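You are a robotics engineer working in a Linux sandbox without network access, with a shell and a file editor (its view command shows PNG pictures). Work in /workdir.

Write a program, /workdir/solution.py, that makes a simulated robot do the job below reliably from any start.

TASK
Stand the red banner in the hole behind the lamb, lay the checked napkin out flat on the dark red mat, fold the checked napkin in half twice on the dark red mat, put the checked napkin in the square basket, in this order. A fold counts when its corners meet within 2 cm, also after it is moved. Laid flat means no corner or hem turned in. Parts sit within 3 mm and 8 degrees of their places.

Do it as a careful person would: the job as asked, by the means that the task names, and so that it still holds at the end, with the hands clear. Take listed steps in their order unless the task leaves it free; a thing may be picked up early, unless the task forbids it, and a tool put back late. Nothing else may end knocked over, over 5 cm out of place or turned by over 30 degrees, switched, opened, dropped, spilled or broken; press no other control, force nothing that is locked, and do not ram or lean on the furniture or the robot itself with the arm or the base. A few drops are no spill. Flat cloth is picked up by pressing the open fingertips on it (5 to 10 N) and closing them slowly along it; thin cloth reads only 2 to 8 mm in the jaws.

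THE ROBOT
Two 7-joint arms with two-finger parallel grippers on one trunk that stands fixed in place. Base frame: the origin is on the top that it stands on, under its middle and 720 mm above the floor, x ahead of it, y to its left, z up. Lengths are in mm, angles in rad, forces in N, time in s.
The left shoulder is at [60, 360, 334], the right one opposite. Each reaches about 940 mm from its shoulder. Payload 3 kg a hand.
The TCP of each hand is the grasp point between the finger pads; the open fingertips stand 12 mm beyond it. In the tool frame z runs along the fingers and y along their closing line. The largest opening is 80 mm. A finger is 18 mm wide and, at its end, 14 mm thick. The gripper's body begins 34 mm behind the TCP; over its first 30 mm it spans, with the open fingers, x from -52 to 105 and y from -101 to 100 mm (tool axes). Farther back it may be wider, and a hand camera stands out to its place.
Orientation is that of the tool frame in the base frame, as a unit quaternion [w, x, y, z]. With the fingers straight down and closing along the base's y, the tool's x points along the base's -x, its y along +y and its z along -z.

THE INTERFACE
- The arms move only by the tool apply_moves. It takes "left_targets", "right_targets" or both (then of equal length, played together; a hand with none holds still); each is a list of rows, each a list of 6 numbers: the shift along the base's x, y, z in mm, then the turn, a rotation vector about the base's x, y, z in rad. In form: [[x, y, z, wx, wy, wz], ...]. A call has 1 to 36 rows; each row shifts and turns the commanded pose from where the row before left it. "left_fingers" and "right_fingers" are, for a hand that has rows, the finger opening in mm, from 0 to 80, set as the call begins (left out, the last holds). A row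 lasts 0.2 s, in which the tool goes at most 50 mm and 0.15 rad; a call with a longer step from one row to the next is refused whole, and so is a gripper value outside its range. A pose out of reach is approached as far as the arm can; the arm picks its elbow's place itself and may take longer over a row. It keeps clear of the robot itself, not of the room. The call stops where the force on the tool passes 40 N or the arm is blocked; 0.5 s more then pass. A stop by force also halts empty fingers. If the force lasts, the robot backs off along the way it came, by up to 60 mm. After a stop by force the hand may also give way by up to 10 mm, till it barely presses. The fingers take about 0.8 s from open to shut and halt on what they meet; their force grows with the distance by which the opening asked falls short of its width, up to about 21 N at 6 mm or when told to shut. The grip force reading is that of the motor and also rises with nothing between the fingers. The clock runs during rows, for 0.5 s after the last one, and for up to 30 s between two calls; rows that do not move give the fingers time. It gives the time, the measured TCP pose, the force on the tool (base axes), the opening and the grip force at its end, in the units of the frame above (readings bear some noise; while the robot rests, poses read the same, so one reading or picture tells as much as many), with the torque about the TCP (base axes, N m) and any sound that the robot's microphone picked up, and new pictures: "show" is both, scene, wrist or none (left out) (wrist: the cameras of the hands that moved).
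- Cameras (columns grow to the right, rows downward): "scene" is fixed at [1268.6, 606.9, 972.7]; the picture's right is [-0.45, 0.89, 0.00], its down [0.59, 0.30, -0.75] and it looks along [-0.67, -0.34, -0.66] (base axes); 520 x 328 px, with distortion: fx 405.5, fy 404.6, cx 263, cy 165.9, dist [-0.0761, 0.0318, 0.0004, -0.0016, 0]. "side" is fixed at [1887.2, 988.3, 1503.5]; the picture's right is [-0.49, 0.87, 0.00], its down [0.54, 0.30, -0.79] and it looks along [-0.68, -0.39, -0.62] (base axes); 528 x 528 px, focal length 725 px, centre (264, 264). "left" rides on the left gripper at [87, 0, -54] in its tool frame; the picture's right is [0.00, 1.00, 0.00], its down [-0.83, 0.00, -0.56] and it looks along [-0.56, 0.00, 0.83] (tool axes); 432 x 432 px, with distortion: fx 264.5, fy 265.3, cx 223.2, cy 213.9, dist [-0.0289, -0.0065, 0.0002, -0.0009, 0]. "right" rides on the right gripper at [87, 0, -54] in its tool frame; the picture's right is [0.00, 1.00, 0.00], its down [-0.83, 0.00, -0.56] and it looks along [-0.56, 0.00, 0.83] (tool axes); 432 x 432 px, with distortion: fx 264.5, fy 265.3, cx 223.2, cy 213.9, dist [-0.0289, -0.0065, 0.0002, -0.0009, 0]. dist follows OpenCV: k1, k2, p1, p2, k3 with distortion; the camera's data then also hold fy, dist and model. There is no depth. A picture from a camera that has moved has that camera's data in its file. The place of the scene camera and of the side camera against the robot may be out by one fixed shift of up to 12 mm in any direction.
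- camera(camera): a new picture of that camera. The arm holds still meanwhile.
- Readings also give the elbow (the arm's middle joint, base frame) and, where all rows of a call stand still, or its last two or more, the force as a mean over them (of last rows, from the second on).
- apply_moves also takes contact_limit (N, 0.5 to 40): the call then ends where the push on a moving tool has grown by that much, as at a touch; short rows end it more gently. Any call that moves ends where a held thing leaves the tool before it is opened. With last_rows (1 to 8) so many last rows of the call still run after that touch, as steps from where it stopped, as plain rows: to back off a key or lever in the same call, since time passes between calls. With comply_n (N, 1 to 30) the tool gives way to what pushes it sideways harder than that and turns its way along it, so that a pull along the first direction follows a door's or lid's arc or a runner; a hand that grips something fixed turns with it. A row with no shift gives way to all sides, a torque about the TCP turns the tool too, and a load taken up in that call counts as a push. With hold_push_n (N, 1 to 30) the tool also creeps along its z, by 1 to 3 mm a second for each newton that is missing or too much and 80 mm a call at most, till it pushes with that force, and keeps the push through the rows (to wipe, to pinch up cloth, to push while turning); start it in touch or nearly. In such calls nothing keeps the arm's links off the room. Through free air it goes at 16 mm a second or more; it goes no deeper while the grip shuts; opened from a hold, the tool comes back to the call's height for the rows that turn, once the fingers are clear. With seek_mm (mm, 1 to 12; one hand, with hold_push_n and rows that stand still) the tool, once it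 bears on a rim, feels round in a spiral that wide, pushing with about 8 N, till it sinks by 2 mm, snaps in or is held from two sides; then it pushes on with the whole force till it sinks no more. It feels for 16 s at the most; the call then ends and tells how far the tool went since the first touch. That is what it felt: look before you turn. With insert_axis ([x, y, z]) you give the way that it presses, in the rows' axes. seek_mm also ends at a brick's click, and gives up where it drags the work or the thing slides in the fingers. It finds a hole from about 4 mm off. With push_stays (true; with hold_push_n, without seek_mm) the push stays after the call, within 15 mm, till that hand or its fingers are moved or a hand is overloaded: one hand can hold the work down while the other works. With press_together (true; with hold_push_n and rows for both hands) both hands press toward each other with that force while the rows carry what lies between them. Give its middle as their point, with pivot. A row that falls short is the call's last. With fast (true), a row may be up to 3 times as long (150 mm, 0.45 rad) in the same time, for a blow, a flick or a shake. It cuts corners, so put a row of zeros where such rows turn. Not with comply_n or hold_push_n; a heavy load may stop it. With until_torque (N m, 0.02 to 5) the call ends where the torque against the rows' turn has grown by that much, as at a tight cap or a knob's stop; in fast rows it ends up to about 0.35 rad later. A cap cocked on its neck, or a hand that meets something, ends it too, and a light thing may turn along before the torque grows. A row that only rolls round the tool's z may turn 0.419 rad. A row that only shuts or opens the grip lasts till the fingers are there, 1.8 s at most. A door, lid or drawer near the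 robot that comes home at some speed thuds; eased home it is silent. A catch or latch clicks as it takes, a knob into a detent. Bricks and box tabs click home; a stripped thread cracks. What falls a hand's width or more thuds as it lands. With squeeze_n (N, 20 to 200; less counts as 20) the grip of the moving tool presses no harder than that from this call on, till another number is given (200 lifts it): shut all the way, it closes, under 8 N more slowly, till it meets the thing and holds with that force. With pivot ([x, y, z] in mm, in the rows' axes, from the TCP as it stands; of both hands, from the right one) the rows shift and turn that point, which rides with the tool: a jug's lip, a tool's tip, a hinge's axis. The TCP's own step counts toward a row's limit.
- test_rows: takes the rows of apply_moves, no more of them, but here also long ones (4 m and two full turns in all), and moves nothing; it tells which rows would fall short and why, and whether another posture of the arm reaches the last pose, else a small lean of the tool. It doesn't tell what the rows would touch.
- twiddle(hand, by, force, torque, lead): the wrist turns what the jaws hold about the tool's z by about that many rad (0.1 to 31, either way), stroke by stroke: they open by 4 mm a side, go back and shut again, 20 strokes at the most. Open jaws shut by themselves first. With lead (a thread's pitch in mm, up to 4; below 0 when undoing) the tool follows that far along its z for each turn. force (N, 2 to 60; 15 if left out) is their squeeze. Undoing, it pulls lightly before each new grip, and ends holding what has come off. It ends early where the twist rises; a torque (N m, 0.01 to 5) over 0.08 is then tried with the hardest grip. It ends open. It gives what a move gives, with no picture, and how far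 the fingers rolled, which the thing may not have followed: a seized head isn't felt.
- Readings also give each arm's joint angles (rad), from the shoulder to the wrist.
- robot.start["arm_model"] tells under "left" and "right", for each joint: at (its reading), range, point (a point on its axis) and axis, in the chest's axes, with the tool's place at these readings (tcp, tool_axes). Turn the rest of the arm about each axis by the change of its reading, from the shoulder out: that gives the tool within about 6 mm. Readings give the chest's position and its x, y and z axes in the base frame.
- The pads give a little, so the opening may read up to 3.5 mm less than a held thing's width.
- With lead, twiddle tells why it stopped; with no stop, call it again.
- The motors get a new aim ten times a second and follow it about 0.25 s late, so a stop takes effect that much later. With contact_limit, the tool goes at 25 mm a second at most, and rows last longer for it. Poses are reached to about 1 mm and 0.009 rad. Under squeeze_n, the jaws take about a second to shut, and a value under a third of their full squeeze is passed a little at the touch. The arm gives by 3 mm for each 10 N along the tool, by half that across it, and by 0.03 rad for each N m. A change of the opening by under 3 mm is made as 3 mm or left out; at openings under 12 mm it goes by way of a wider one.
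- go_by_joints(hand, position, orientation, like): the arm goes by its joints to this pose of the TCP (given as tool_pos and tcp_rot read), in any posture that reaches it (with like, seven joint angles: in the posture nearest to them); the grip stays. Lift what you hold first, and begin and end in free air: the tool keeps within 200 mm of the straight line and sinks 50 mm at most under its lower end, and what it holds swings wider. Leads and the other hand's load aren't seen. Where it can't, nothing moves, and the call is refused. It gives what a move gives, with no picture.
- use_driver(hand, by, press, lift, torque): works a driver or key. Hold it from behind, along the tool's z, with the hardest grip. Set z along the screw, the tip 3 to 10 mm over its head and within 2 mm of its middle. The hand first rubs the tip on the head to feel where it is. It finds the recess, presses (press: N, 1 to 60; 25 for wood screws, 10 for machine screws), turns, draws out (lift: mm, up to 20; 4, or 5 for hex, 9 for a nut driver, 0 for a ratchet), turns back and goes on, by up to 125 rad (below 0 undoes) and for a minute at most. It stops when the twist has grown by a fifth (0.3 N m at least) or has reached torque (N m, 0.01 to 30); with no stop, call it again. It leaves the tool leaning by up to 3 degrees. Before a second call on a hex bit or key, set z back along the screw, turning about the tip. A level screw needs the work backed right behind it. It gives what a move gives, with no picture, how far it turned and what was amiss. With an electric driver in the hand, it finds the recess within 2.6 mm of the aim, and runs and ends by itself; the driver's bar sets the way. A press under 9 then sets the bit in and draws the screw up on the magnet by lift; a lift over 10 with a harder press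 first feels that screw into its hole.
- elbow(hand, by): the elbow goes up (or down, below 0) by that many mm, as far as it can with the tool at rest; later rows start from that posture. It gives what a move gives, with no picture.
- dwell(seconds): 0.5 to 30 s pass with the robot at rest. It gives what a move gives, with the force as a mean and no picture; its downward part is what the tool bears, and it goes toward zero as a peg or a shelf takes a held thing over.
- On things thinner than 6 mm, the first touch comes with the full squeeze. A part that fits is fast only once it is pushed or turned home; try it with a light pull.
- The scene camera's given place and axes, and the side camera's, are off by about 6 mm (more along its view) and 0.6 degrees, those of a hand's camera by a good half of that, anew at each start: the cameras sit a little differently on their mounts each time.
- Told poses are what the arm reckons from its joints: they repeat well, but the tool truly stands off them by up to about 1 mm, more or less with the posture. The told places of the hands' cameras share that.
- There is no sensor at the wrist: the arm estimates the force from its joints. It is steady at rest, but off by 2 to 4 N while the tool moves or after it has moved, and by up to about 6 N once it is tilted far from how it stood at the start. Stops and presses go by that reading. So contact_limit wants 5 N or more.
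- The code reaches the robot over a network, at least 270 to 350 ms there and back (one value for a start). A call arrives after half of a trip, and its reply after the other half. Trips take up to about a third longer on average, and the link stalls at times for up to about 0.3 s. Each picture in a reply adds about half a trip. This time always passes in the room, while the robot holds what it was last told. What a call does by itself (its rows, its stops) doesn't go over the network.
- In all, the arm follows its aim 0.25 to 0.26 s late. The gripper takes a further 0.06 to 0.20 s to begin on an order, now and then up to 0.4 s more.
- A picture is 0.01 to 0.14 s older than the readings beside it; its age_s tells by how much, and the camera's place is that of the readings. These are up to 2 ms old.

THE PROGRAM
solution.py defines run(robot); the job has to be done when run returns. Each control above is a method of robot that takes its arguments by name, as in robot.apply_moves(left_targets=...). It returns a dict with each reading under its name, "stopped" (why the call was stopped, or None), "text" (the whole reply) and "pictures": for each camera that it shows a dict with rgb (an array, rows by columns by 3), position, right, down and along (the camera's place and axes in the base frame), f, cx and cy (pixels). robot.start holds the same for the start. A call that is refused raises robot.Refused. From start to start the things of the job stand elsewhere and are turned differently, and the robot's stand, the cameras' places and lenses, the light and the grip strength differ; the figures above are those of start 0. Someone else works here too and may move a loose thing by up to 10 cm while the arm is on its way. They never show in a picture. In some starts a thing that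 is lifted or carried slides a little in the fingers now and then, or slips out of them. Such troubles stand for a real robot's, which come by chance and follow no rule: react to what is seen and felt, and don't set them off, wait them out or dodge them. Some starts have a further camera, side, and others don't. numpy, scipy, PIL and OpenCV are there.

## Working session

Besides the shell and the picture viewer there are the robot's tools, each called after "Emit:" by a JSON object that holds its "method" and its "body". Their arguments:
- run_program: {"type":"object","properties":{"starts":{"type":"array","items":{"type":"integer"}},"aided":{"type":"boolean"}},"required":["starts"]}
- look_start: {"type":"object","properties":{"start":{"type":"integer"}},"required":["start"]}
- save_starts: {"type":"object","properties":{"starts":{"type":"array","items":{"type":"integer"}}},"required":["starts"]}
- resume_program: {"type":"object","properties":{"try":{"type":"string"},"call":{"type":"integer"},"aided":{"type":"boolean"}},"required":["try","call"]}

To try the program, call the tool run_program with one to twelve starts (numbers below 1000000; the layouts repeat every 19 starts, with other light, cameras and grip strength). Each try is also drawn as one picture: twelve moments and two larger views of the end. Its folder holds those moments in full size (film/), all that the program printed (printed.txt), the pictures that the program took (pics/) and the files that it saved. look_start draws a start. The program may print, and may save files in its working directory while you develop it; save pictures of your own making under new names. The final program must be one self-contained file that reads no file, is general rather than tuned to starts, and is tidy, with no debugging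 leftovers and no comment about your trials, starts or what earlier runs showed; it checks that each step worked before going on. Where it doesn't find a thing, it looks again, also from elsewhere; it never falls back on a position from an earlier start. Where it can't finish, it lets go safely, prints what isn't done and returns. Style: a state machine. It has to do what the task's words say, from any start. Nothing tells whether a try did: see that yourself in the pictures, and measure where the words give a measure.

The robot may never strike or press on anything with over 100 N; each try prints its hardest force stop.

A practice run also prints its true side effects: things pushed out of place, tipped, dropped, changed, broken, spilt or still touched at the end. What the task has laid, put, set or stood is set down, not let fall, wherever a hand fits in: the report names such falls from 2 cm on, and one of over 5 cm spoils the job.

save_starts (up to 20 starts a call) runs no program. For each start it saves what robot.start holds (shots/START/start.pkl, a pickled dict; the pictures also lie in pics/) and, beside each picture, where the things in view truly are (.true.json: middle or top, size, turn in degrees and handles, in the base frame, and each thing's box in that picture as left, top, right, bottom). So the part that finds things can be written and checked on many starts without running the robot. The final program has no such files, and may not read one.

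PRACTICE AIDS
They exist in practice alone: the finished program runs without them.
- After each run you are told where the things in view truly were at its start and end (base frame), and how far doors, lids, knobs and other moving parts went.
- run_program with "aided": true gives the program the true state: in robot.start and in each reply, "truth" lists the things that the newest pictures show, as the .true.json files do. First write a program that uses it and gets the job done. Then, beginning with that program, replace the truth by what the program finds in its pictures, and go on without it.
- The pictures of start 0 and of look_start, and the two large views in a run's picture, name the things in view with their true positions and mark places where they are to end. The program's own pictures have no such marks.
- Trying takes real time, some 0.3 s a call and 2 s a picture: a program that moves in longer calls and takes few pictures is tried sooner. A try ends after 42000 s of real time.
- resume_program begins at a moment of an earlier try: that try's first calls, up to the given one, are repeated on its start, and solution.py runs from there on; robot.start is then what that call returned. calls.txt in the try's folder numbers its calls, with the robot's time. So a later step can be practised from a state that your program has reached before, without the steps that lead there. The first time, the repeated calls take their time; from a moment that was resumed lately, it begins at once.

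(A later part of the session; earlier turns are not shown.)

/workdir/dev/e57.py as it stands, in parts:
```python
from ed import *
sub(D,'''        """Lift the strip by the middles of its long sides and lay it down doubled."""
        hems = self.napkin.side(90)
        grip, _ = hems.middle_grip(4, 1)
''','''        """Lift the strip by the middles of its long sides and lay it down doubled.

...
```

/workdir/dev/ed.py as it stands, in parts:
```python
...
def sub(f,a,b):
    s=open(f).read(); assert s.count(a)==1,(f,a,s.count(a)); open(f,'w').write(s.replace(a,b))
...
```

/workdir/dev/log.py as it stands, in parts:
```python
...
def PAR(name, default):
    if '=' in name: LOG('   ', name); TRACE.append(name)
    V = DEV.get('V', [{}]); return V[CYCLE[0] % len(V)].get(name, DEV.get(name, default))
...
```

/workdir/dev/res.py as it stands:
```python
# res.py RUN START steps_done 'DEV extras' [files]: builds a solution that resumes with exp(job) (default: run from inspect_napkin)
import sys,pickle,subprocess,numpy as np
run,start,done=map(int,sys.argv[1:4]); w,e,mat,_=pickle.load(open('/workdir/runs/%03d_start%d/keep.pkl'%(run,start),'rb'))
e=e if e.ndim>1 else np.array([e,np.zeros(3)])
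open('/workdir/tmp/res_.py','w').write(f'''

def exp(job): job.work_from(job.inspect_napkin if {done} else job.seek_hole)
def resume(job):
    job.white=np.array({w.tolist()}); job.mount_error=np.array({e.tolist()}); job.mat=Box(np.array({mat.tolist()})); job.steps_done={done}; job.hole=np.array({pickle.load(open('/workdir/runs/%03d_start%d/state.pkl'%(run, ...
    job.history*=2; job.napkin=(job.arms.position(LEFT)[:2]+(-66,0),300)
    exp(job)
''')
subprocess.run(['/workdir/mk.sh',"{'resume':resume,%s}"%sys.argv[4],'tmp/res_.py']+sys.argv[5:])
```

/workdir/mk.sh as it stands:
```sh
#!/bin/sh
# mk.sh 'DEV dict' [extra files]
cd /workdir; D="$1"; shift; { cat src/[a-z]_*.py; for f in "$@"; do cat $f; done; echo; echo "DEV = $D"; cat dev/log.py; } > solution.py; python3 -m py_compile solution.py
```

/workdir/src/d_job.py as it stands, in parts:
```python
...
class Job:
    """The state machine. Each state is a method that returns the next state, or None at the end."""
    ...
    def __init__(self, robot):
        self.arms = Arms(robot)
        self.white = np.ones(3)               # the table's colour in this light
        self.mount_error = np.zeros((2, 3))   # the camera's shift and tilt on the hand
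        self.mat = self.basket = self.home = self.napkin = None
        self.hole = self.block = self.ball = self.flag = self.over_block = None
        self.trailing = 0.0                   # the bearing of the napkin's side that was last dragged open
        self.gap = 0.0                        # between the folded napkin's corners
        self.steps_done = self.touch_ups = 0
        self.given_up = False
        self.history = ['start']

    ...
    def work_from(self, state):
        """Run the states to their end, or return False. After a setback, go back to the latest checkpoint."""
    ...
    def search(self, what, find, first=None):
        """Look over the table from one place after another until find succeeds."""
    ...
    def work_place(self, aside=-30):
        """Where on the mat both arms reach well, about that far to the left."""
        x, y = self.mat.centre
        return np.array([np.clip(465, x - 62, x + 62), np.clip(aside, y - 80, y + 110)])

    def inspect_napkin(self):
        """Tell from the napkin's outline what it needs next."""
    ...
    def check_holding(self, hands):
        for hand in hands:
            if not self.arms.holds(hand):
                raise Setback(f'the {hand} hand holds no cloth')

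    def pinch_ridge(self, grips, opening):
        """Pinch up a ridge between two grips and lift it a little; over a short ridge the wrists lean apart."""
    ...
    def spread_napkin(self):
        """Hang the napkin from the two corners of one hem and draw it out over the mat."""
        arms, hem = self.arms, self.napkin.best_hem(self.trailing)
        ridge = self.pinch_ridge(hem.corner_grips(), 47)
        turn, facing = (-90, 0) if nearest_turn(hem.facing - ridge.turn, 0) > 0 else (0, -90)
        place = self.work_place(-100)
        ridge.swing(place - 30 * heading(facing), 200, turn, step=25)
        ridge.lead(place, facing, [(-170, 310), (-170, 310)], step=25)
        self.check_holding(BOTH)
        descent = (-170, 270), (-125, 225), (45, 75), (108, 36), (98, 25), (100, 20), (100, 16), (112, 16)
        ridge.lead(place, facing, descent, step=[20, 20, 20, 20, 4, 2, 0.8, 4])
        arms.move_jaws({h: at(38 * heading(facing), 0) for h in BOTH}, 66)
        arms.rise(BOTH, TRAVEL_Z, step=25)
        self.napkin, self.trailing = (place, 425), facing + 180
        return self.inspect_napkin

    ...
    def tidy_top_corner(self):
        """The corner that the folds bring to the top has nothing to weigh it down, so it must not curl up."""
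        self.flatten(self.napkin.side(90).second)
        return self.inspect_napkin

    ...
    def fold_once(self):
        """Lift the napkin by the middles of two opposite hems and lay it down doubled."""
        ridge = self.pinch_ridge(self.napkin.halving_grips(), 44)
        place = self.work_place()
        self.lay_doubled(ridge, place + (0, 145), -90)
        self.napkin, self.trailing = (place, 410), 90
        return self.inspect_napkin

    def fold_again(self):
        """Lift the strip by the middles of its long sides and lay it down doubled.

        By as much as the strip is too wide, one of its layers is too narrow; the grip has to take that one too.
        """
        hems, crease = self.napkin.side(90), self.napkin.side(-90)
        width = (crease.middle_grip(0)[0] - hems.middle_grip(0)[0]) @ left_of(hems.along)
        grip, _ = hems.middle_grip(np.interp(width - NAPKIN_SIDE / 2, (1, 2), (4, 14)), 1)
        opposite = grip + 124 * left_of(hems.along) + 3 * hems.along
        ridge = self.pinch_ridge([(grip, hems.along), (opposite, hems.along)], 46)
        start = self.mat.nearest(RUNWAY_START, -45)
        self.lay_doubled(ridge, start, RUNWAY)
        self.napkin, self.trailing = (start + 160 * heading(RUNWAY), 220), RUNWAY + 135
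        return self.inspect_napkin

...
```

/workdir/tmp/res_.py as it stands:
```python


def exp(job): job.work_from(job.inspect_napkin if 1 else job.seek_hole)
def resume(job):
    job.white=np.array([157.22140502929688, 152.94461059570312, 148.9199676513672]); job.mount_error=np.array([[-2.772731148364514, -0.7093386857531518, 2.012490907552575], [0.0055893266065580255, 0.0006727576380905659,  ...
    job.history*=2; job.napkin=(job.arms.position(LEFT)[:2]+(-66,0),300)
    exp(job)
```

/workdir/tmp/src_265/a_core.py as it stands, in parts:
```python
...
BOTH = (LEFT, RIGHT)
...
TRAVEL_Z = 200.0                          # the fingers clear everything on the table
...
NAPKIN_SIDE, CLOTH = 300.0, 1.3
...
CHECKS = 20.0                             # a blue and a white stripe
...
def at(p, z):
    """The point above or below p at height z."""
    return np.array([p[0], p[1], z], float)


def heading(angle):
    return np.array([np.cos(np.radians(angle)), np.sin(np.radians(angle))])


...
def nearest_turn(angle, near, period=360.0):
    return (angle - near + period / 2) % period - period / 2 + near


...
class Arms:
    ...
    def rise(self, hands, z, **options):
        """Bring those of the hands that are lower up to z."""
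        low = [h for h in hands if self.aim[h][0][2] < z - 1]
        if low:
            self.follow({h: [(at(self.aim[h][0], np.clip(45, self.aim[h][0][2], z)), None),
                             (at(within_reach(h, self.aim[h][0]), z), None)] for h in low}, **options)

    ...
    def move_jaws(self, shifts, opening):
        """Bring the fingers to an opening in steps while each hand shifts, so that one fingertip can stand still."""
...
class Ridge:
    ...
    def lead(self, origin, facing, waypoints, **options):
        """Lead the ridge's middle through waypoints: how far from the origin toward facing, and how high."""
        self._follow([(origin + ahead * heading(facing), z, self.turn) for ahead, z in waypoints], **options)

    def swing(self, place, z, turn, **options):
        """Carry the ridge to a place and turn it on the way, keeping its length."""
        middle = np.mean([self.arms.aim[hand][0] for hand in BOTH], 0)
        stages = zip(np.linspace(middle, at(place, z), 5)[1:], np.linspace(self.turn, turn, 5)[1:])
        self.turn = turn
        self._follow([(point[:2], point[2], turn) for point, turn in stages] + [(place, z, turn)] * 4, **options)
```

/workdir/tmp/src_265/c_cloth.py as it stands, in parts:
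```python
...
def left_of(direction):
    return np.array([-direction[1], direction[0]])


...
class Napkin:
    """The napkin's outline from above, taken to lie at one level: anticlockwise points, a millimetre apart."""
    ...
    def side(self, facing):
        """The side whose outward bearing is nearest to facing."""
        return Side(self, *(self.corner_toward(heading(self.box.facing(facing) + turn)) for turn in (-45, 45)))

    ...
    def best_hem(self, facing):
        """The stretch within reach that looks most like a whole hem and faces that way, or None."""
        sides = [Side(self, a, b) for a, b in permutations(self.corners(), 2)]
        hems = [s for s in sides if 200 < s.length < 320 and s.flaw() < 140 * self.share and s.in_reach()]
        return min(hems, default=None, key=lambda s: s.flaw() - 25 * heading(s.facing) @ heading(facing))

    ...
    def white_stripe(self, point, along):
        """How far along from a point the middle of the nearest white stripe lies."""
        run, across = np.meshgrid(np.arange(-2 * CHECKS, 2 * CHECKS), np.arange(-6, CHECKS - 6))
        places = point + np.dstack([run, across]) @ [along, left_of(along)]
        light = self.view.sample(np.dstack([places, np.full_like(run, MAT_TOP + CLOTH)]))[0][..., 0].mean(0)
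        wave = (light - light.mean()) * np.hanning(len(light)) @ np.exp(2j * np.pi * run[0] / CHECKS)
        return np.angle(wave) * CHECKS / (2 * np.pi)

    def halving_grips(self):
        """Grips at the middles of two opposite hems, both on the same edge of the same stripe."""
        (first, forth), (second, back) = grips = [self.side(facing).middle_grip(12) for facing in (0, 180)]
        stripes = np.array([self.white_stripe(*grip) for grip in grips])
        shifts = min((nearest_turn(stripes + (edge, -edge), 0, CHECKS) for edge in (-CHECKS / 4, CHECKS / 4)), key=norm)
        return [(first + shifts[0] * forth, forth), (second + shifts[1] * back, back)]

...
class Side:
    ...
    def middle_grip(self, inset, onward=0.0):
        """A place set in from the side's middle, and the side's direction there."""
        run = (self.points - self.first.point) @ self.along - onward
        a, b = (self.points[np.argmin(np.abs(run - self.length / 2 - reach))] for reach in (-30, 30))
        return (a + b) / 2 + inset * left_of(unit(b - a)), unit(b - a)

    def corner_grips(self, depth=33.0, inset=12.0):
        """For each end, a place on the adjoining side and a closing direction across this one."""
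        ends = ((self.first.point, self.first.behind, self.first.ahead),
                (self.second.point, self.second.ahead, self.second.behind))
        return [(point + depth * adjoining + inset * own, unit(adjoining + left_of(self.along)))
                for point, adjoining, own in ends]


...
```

View /workdir/tmp/m.png

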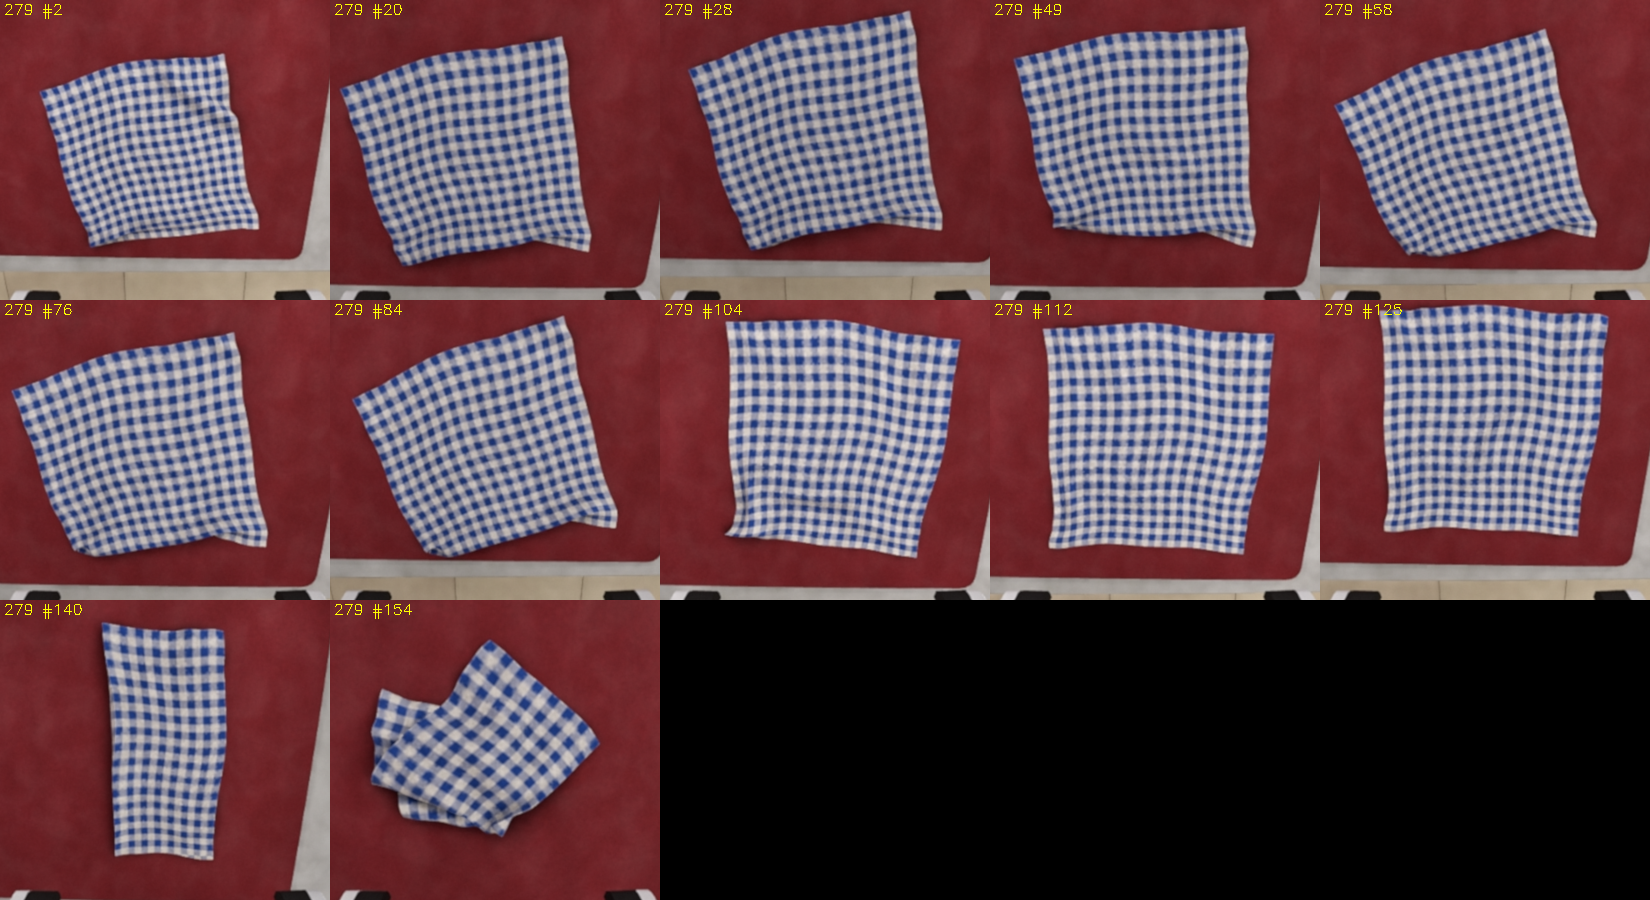

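```bash
cd /workdir && cat > dev/x104.py <<'EOF'

def spread_napkin(self):
    arms, hem = self.arms, self.napkin.best_hem(self.trailing)
    ridge = self.pinch_ridge(hem.corner_grips(), 47)
    aside = 90 if nearest_turn(hem.facing - ridge.turn, 0) > 0 else -90
    facing = -90 if aside < 0 else 90 if ridge.turn > -30 else 0
    place = self.work_place(-160 if facing == 90 else -100)
    ridge.swing(place - 30 * heading(facing), 200, facing - aside, step=25)
    ridge.lead(place, facing, [(-170, 310), (-170, 310)], step=25)
    self.check_holding(BOTH)
    descent = (-170, 270), (-125, 225), (45, 75), (108, 36), (98, 25), (100, 20), (100, 16), (112, 16)
    ridge.lead(place, facing, descent, step=[20, 20, 20, 20, 4, 2, 0.8, 4])
    arms.move_jaws({h: at(38 * heading(facing), 0) for h in BOTH}, 66)
    arms.rise(BOTH, TRAVEL_Z, step=25)
    self.napkin, self.trailing = (place, 425), facing + 180
    return self.inspect_napkin
Job.spread_napkin = spread_napkin
def exp(job):
    job.trailing = 180; job.work_from(job.inspect_napkin)
EOF
python3 dev/res.py 268 555 1 "'stop':{'inspect_basket':1,'shake_out_napkin':1,'spread_napkin':3}" dev/x104.py
```

```text
(no output)
```

Emit:
{"method": "resume_program", "body": {"try": "268_start555", "call": 71, "aided": true}}

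```text
start 555: the program ran to its end; ended at 358 s after 37 calls; force stops 0; side effects: none; picture: runs/280_start555/film.png
truly, at the start (base frame, mm): plaster lamb middle [275.0, 246.0, 40.0], turned 169.0 degrees; easter banner middle [432.0, 209.0, 73.0], turned -103.0 degrees; checked napkin middle [599.0, 322.0, 11.0], its own corners [[504.0, 440.0, 1.0], [507.0, 224.0, 1.0], [690.0, 192.0, 1.0], [683.0, 427.0, 1.0]], 48% lying open; dark red mat top [438.0, -153.0, 4.0], turned -91.0 degrees; square basket top [361.0, 413.0, 5.0], turned -90.0 degrees; square basket middle [361.0, 413.0, 15.0], turned -90.0 degrees; white egg middle [546.0, 742.0, 71.0], turned 0.0 degrees; banner block middle [438.0, 236.0, 12.0], turned -103.0 degrees; dark red mat middle [438.0, -153.0, 2.0], turned -91.0 degrees; white egg middle [494.0, 794.0, 71.0], turned 0.0 degrees; dye bowl middle [290.0, 750.0, 80.0], turned 0.0 degrees; boiled egg tray middle [520.0, 820.0, 50.0], turned 90.0 degrees
truly, at the end (base frame, mm): plaster lamb middle [275.0, 246.0, 40.0], turned 169.0 degrees; easter banner middle [344.0, 227.0, 71.0], turned -24.0 degrees; checked napkin middle [465.0, -192.0, 14.0], its own corners [[610.0, -163.0, 5.0], [324.0, -182.0, 16.0], [343.0, -184.0, 5.0], [587.0, -85.0, 5.0]], 37% lying open; dark red mat top [438.0, -153.0, 4.0], turned -91.0 degrees; square basket top [361.0, 413.0, 5.0], turned -90.0 degrees; small t-shirt middle [369.0, -584.0, 52.0], its own corners (two of the hem, then the upper outer ends) [[479.0, -559.0, 55.0], [476.0, -634.0, 49.0], [397.0, -651.0, 51.0], [400.0, -521.0, 52.0]], the middle of its top edge [480.0, -582.0, 51.0], 29% lying open; folded t-shirt middle [376.0, -582.0, 31.0], turned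 -89.0 degrees; dark red mat middle [438.0, -153.0, 2.0], turned -91.0 degrees; folded t-shirt middle [387.0, -589.0, 10.0], turned -91.0 degrees
spread_napkin: the left hand fell short of its aim
[0.95] spre [0.31/13,23] spre [0.37] t=358 real 289
```

```bash
cd /workdir && grep -E "== [stf]|nap " runs/280_start555/log.txt | cut -c1-130; python3 dev/vb.py | tr '|' '\n' | grep -E "27[0-9]_|280_"
```

```text
      nap 642,56,5 366,-20,5 416,-303,6 676,-243,5 top21 open0.95 d01,23,03,12,02,13=[286, 267, 301, 287, 424, 382]
== spread_napkin after call 2
      nap H c0=610,-305,9 c1=321,-296,5 top38 3-0 (-13,-1,-3) 2-1 (15,-17,0)
== spread_napkin after call 19
      nap H c0=610,-163,5 c1=324,-182,16 top34 3-0 (-23,78,0) 2-1 (19,-2,-11)
 279_555 w152.8 in15 o1.9 H 
```

```bash
cd /workdir && cat > dev/x105.py <<'EOF'

def halving_grips(self, across):
    (first, forth), (second, back) = grips = [self.side(across + turn).middle_grip(12) for turn in (0, 180)]
    stripes = np.array([self.white_stripe(*grip) for grip in grips])
    shifts = min((nearest_turn(stripes + (edge, -edge), 0, CHECKS) for edge in (-CHECKS / 4, CHECKS / 4)), key=norm)
    print('stripes', stripes.round(1), 'shifts', shifts.round(1))
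    return [(first + shifts[0] * forth, forth), (second + shifts[1] * back, back)]
Napkin.halving_grips = lambda self: halving_grips(self, PAR('across', 90))
def exp(job):
    job.trailing = 180; job.work_from(job.inspect_napkin)
EOF
python3 dev/res.py 268 555 1 "'stop':{'inspect_basket':1,'shake_out_napkin':1,'spread_napkin':1}" dev/x105.py
```

```text
(no output)
```

Emit:
{"method": "resume_program", "body": {"try": "268_start555", "call": 104, "aided": true}}

```text
start 555: the program ran to its end; ended at 455 s after 42 calls; force stops 1, the hardest at 49 N; side effects: none; picture: runs/281_start555/film.png
truly, at the start (base frame, mm): plaster lamb middle [275.0, 246.0, 40.0], turned 169.0 degrees; easter banner middle [432.0, 209.0, 73.0], turned -103.0 degrees; checked napkin middle [599.0, 322.0, 11.0], its own corners [[504.0, 440.0, 1.0], [507.0, 224.0, 1.0], [690.0, 192.0, 1.0], [683.0, 427.0, 1.0]], 48% lying open; dark red mat top [438.0, -153.0, 4.0], turned -91.0 degrees; square basket top [361.0, 413.0, 5.0], turned -90.0 degrees; square basket middle [361.0, 413.0, 15.0], turned -90.0 degrees; white egg middle [546.0, 742.0, 71.0], turned 0.0 degrees; banner block middle [438.0, 236.0, 12.0], turned -103.0 degrees; dark red mat middle [438.0, -153.0, 2.0], turned -91.0 degrees; white egg middle [494.0, 794.0, 71.0], turned 0.0 degrees; dye bowl middle [290.0, 750.0, 80.0], turned 0.0 degrees; boiled egg tray middle [520.0, 820.0, 50.0], turned 90.0 degrees
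truly, at the end (base frame, mm): plaster lamb middle [275.0, 246.0, 40.0], turned 169.0 degrees; easter banner middle [344.0, 227.0, 71.0], turned -24.0 degrees; checked napkin middle [466.0, -126.0, 13.0], its own corners [[381.0, -144.0, 6.0], [368.0, -140.0, 5.0], [367.0, -145.0, 10.0], [383.0, -145.0, 9.0]], 25% lying open; dark red mat top [438.0, -153.0, 4.0], turned -91.0 degrees; square basket top [361.0, 413.0, 5.0], turned -90.0 degrees; dark red mat middle [438.0, -153.0, 2.0], turned -91.0 degrees; small t-shirt middle [369.0, -584.0, 52.0], its own corners (two of the hem, then the upper outer ends) [[479.0, -559.0, 55.0], [476.0, -634.0, 49.0], [397.0, -651.0, 51.0], [400.0, -521.0, 52.0]], the middle of its top edge [480.0, -582.0, 51.0], 29% lying open; folded t-shirt middle [376.0, -582.0, 31.0], turned -89.0 degrees; folded t-shirt middle [387.0, -589.0, 10.0], turned -91.0 degrees; banner block middle [437.0, 235.0, 12.0], turned -102.0 degrees
stripes [-7.9  3.7] shifts [-2.9 -1.3]
[1.00] fold Ul [0.49/6,9] fold [0.25/13(-7,-8,0)(-11,4,0)(-11,1,0)] nip_ [0.25/16 g5] t=455 real 190
```

```bash
cd /workdir && grep -E "== [stf]|nap |stop|short" runs/281_start555/log.txt | cut -c1-130; python3 dev/vb.py | tr '|' '\n' | grep -E "281_"
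```

```text
      nap 618,-248,5 640,44,5 342,77,5 324,-218,9 top11 open1.00 d01,23,03,12,02,13=[293, 296, 296, 300, 426, 411]
== fold_once after call 2
  #7 t348 l [490.9, 55.0, 17.8] F[1, 0, 0] w17.0 j0.3 | r [475.1, -217.2, 18.0] F[2, 0, 0] w16.8 j0.1 stopped in row 1 (right hand
      nap H c0=631,4,5 c1=334,11,6 top20 3-0 (-7,5,0) 2-1 (-6,-1,-1)
== fold_again after call 19
      nap Q13 c1=369,-146,5 top37 rel3,2,1 (-7,-8,0)(-11,4,0)(-11,1,0)
      nap Q16 c1=368,-140,5 top37 rel3,2,1 (1,-2,3)(-11,9,4)(-6,12,-1)
 281_555 w148.3 in4 o2.6 Q13 
```

```bash
cd /workdir && python3 - <<'EOF'
import glob,re,numpy as np
n=0
for d in sorted(glob.glob('/workdir/runs/[12][0-9][0-9]_*')):
    if int(d.split('/')[-1][:3])<120: continue
    try: L=open(d+'/log.txt').read()
    except Exception: continue
    if '== fetch' not in L: continue
    ev=[]; odd=False
    for m in re.finditer(r'== (spread_napkin|fold_again|shake_out_napkin) after.*?== inspect_napkin.*?(nap [^\n]*)',L,re.S):
        if m[1][:2]=='sp':
            try:
                C=np.array([list(map(int,t.split(','))) for t in m[2].split()[1:5]])[:,:2]; c=C.mean(0)
                b=lambda v:int(round(np.degrees(np.arctan2(v[1],v[0]))/90))*90
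                s='S%d/%d:%s'%(b((C[0]+C[3])/2-c),b((C[0]+C[1])/2-c),re.search(r'open([\d.]+)',m[2])[1])
            except Exception: s='S?'
            odd|=not s.startswith('S0/90') or bool(ev)
        elif m[1][:2]=='sh': s='sh'
        else: s='F:'+m[2].split()[1][:4]
        ev.append(s)
    n+=bool(ev)
    if odd: print(d[-12:].replace('start',''),*ev)
print(n)
EOF
```

```text
123_220 S0/90:0.98 F:304, S0/90:0.97 F:Q53
130_224 S0/90:0.99 F:H F:H S-90/-180:0.98 F:310,
148_256 S0/90:1.00 S0/90:0.97 F:Q22
148_257 S0/90:0.99 S0/90:0.97
182_393 S0/90:0.93 S-90/0:0.98 F:H
213_390 S180/180:0.30
245_486 S0/90:0.97 S0/90:0.75 S0/90:0.95 S-90/0:1.00 F:H sh sh
249_486 S-90/0:0.97 F:H sh sh S0/90:0.93 S-90/0:0.99 S0/0:0.47 S90/-90:0.51 S180/-90:0.56 sh
268_555 S0/90:0.91 S-90/0:0.99 F:H sh sh sh sh sh sh S-90/90:0.43
287
```

```bash
cd /workdir && cat dev/ed.py && cat > dev/e67.py <<'EOF'
from ed import *
sub(C,'''    def halving_grips(self):
        """Grips at the middles of two opposite hems, both on the same edge of the same stripe."""
        (first, forth), (second, back) = grips = [self.side(facing).middle_grip(12) for facing in (0, 180)]
''','''    def halving_grips(self, facing):
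        """Grips at the middles of the hem that faces that way and the opposite one, on one edge of one stripe."""
        (first, forth), (second, back) = grips = [self.side(facing + turn).middle_grip(12) for turn in (0, 180)]
''')
sub(D,'''        self.gap = 0.0  ''','''        self.turned = 0                       # by how much spreading has turned the napkin: 0 or 90
        self.gap = 0.0  ''')
sub(D,'''        place = self.work_place(-100)
''','''        self.turned = (self.turned + 90 * round((facing - hem.facing) / 90)) % 180
        place = self.work_place(-60 if self.turned else -100)
''')
sub(D,"self.napkin.side(90).second","self.napkin.side(90 - self.turned).second")
sub(D,'''        """Lift the napkin by the middles of two opposite hems and lay it down doubled."""
        ridge = self.pinch_ridge(self.napkin.halving_grips(), 44)
''','''        """Lift the napkin by the middles of two opposite hems and lay it down doubled, turned as it first lay."""
        ridge = self.pinch_ridge(self.napkin.halving_grips(self.turned), 44)
''')
sub(D,'''        self.napkin, self.trailing = (place, 410), 90
''','''        self.napkin, self.trailing, self.turned = (place, 410), 90, 0
''')
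sub(D,'''        """Lift the strip by the middles of its long sides and lay it down doubled.

        By as much as the strip is too wide, one of its layers is too narrow; the grip has to take that one too.
        """
        hems, crease = self.napkin.side(90), self.napkin.side(-90)
        width = (crease.middle_grip(0)[0] - hems.middle_grip(0)[0]) @ left_of(hems.along)
        grip, _ = hems.middle_grip(np.interp(width - NAPKIN_SIDE / 2, (1, 2), (4, 14)), 1)
''','''        """Lift the strip by the middles of its long sides and lay it down doubled."""
        hems = self.napkin.side(90)
        grip, _ = hems.middle_grip(4, 1)
''')
EOF
cd dev && PYTHONPATH=. python3 e67.py; cd ..; python3 - <<'EOF'
import glob,re
n=0
for d in sorted(glob.glob('/workdir/runs/[12][0-9][0-9]_*')):
    if int(d.split('/')[-1][:3])<165: continue
    try: L=open(d+'/log.txt').read().split('\n')
    except Exception: continue
    n+=any(l.startswith('== fold_again') for l in L); st='';k=0
    for l in L:
        if l.startswith('=='): st=l.split()[1];k=0
        if l.startswith('  #'): k+=1
        m=re.search(r'stopped in row (\d+) \((\w+) hand\): the force on the tool passed its limit at (\d+)',l)
        if m:
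            p=re.search(m[2][0]+r' \[([-\d., ]+)\] F\[.*?\] w([\d.]+)',l); x,y,z=eval(p[1])
            print(d[-12:].replace('start',''),st,'call',k,'row',m[1],m[2][0],m[3]+'N','z',z,'w',p[2],'reach %d'%(((x-60)**2+(y-(360 if m[2]=='left' else -360))**2)**.5))
print(n)
EOF
```

```text
A,B,C,D=('/workdir/src/'+n for n in ('a_core.py','b_vision.py','c_cloth.py','d_job.py'))
def sub(f,a,b):
    s=open(f).read(); assert s.count(a)==1,(f,a,s.count(a)); open(f,'w').write(s.replace(a,b))
def span(f,a,z,b):
    s=open(f).read(); i=s.index(a); j=s.index(z,i+1); open(f,'w').write(s[:i]+b+s[j:])
167_274 smooth_napkin call 5 row 2 l 136N z 17.7 w 30.4 reach 638
168_272  call 8 row 21 l 67N z 18.5 w 0.0 reach 379
171_292 take_open_edge call 15 row 19 l 40N z 23.4 w 2.6 reach 565
171_294 take_open_edge call 15 row 18 l 40N z 24.1 w 3.1 reach 550
173_298 take_open_edge call 19 row 2 l 40N z 23.7 w 2.3 reach 562
173_300 take_open_edge call 15 row 19 l 40N z 23.9 w 2.3 reach 559
173_302 take_open_edge call 15 row 18 l 40N z 24.1 w 2.5 reach 566
173_304 take_open_edge call 19 row 2 l 40N z 26.5 w 2.3 reach 558
176_332 nip_corners call 4 row 1 l 42N z 17.4 w 2.3 reach 546
176_334 take_open_edge call 48 row 1 l 40N z 23.2 w 3.1 reach 565
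176_336 take_open_edge call 58 row 1 l 40N z 22.7 w 2.2 reach 563
176_337 take_open_edge call 46 row 9 l 40N z 22.4 w 58.0 reach 569
176_337 take_open_edge call 56 row 3 l 40N z 22.6 w 2.6 reach 557
176_339 take_open_edge call 29 row 1 l 40N z 22.3 w 33.9 reach 572
176_339 take_open_edge call 38 row 3 l 40N z 45.6 w 41.6 reach 567
178_352 take_open_edge call 93 row 3 l 40N z 45.0 w 14.6 reach 551Traceback (most recent call last):
  File "<stdin>", line 13, in <module>
TypeError: 'NoneType' object is not subscriptable
```

```bash
cd /workdir && cat > dev/vg.py <<'EOF'
import glob,re,sys
n=0
for d in sorted(glob.glob('/workdir/runs/[1-9][0-9][0-9]_*')):
    if int(d.split('/')[-1][:3])<int(sys.argv[1]): continue
    try: L=open(d+'/log.txt').read().split('\n')
    except Exception: continue
    n+=any(l.startswith('== fold_again') for l in L); st='';k=0
    for l in L:
        if l.startswith('=='): st=l.split()[1];k=0
        if l.startswith('  #'): k+=1
        m=re.search(r'stopped in row (\d+) \((\w+) hand\): the force on the tool passed its limit at (\d+)',l)
        if m and int(m[3])>44:
            p=re.search(m[2][0]+r' \[([-\d., ]+)\] F\[.*?\] w([\d.]+)',l)
            if not p: continue
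            x,y,z=eval(p[1])
            print(d[-12:].replace('start',''),st[:9],'c',k,'row',m[1],m[2][0],m[3]+'N','z',z,'w',p[2],'R%d'%(((x-60)**2+(y-(360 if m[2]=='left' else -360))**2)**.5))
print(n)
EOF
python3 dev/vg.py 165
```

```text
167_274 smooth_na c 5 row 2 l 136N z 17.7 w 30.4 R638
168_272  c 8 row 21 l 67N z 18.5 w 0.0 R379
178_356 take_open c 78 row 4 l 46N z 45.0 w 33.2 R562
178_356 take_open c 85 row 4 l 46N z 45.2 w 43.2 R567
178_356 take_open c 92 row 4 l 48N z 45.7 w 34.0 R561
178_356 take_open c 99 row 4 l 47N z 45.6 w 33.6 R559
178_359 take_open c 92 row 13 l 46N z 46.2 w 0.0 R513
181_386 fold_once c 5 row 6 l 52N z 18.9 w 2.1 R474
181_389 spread_na c 4 row 12 l 70N z 18.2 w 47.0 R469
223_429 fold_once c 4 row 12 l 122N z 17.9 w 44.2 R496
233_458 tidy_top_ c 6 row 7 r 82N z 17.4 w 39.6 R482
255_489 tidy_top_ c 167 row 13 r 149N z 17.8 w 39.8 R504
255_490 tidy_top_ c 27 row 26 r 172N z 17.9 w 34.2 R483
255_490 tidy_top_ c 118 row 2 r 234N z 17.7 w 38.4 R464
255_491 tidy_top_ c 308 row 13 r 63N z 18.8 w 39.5 R446
255_492 tidy_top_ c 52 row 12 r 105N z 17.8 w 39.5 R561
255_492 tidy_top_ c 96 row 12 r 141N z 17.8 w 39.8 R562
255_494 tidy_top_ c 237 row 13 r 122N z 18.5 w 40.6 R578
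255_495 tidy_top_ c 343 row 13 l 146N z 17.5 w 40.0 R634
258_492  c 17 row 11 r 169N z 17.5 w 39.8 R561
258_492  c 23 row 13 r 145N z 17.5 w 39.8 R562
261_488 tidy_top_ c 95 row 5 r 46N z 17.8 w 40.0 R481
261_488 tidy_top_ c 206 row 5 r 60N z 18.0 w 39.6 R480
261_489 tidy_top_ c 83 row 6 r 54N z 18.0 w 40.2 R478
261_489 tidy_top_ c 194 row 5 r 46N z 17.7 w 40.2 R484
261_490 tidy_top_ c 109 row 4 r 50N z 19.6 w 39.7 R494
261_490 tidy_top_ c 121 row 2 r 52N z 19.7 w 39.7 R499
261_490 tidy_top_ c 226 row 4 r 47N z 18.0 w 39.7 R515
261_491 tidy_top_ c 105 row 5 r 47N z 18.0 w 40.3 R495
261_491 tidy_top_ c 218 row 4 r 46N z 17.9 w 40.3 R505
261_492 tidy_top_ c 246 row 4 r 64N z 18.0 w 40.0 R532
261_493 tidy_top_ c 113 row 4 r 56N z 17.7 w 39.4 R498
261_493 tidy_top_ c 246 row 4 r 46N z 17.8 w 39.4 R565
261_494 tidy_top_ c 111 row 5 r 56N z 17.2 w 40.3 R491
261_494 tidy_top_ c 244 row 4 r 46N z 17.0 w 39.9 R516
261_495 tidy_top_ c 103 row 5 r 48N z 17.8 w 40.0 R480
261_495 tidy_top_ c 120 row 11 r 93N z 19.1 w 40.0 R477
264_517 nip_corne c 3 row 4 l 46N z 43.7 w 35.6 R569
264_519 nip_corne c 3 row 4 l 48N z 45.1 w 31.0 R537
264_520 nip_corne c 3 row 5 l 47N z 44.5 w 46.1 R564
264_520 nip_corne c 3 row 4 l 46N z 44.7 w 44.9 R570
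264_530 spread_na c 4 row 13 r 78N z 17.6 w 47.0 R502
268_549 spread_na c 4 row 13 l 96N z 18.0 w 47.0 R644
281_555 fold_once c 5 row 1 r 49N z 18.0 w 16.8 R438
233
```

```bash
cd /workdir && cat > dev/x106.py <<'EOF'

_cc = Job.check_corners
def check_corners(self):
    inside = 'lay_in_basket' in self.history and 'return_basket' not in self.history
    if not inside: return _cc(self)
    done = self.history[self.history.index('lay_in_basket'):].count('nip_corners')
    self.touch_ups = min(done, 1); _cc(self)
    if done < 2: self.touch_ups = 1; return self.nip_corners
    raise Stop
Job.check_corners = check_corners
EOF
./mk.sh "{}" dev/x106.py; cp -r src tmp/src_282
```

```text
(no output)
```

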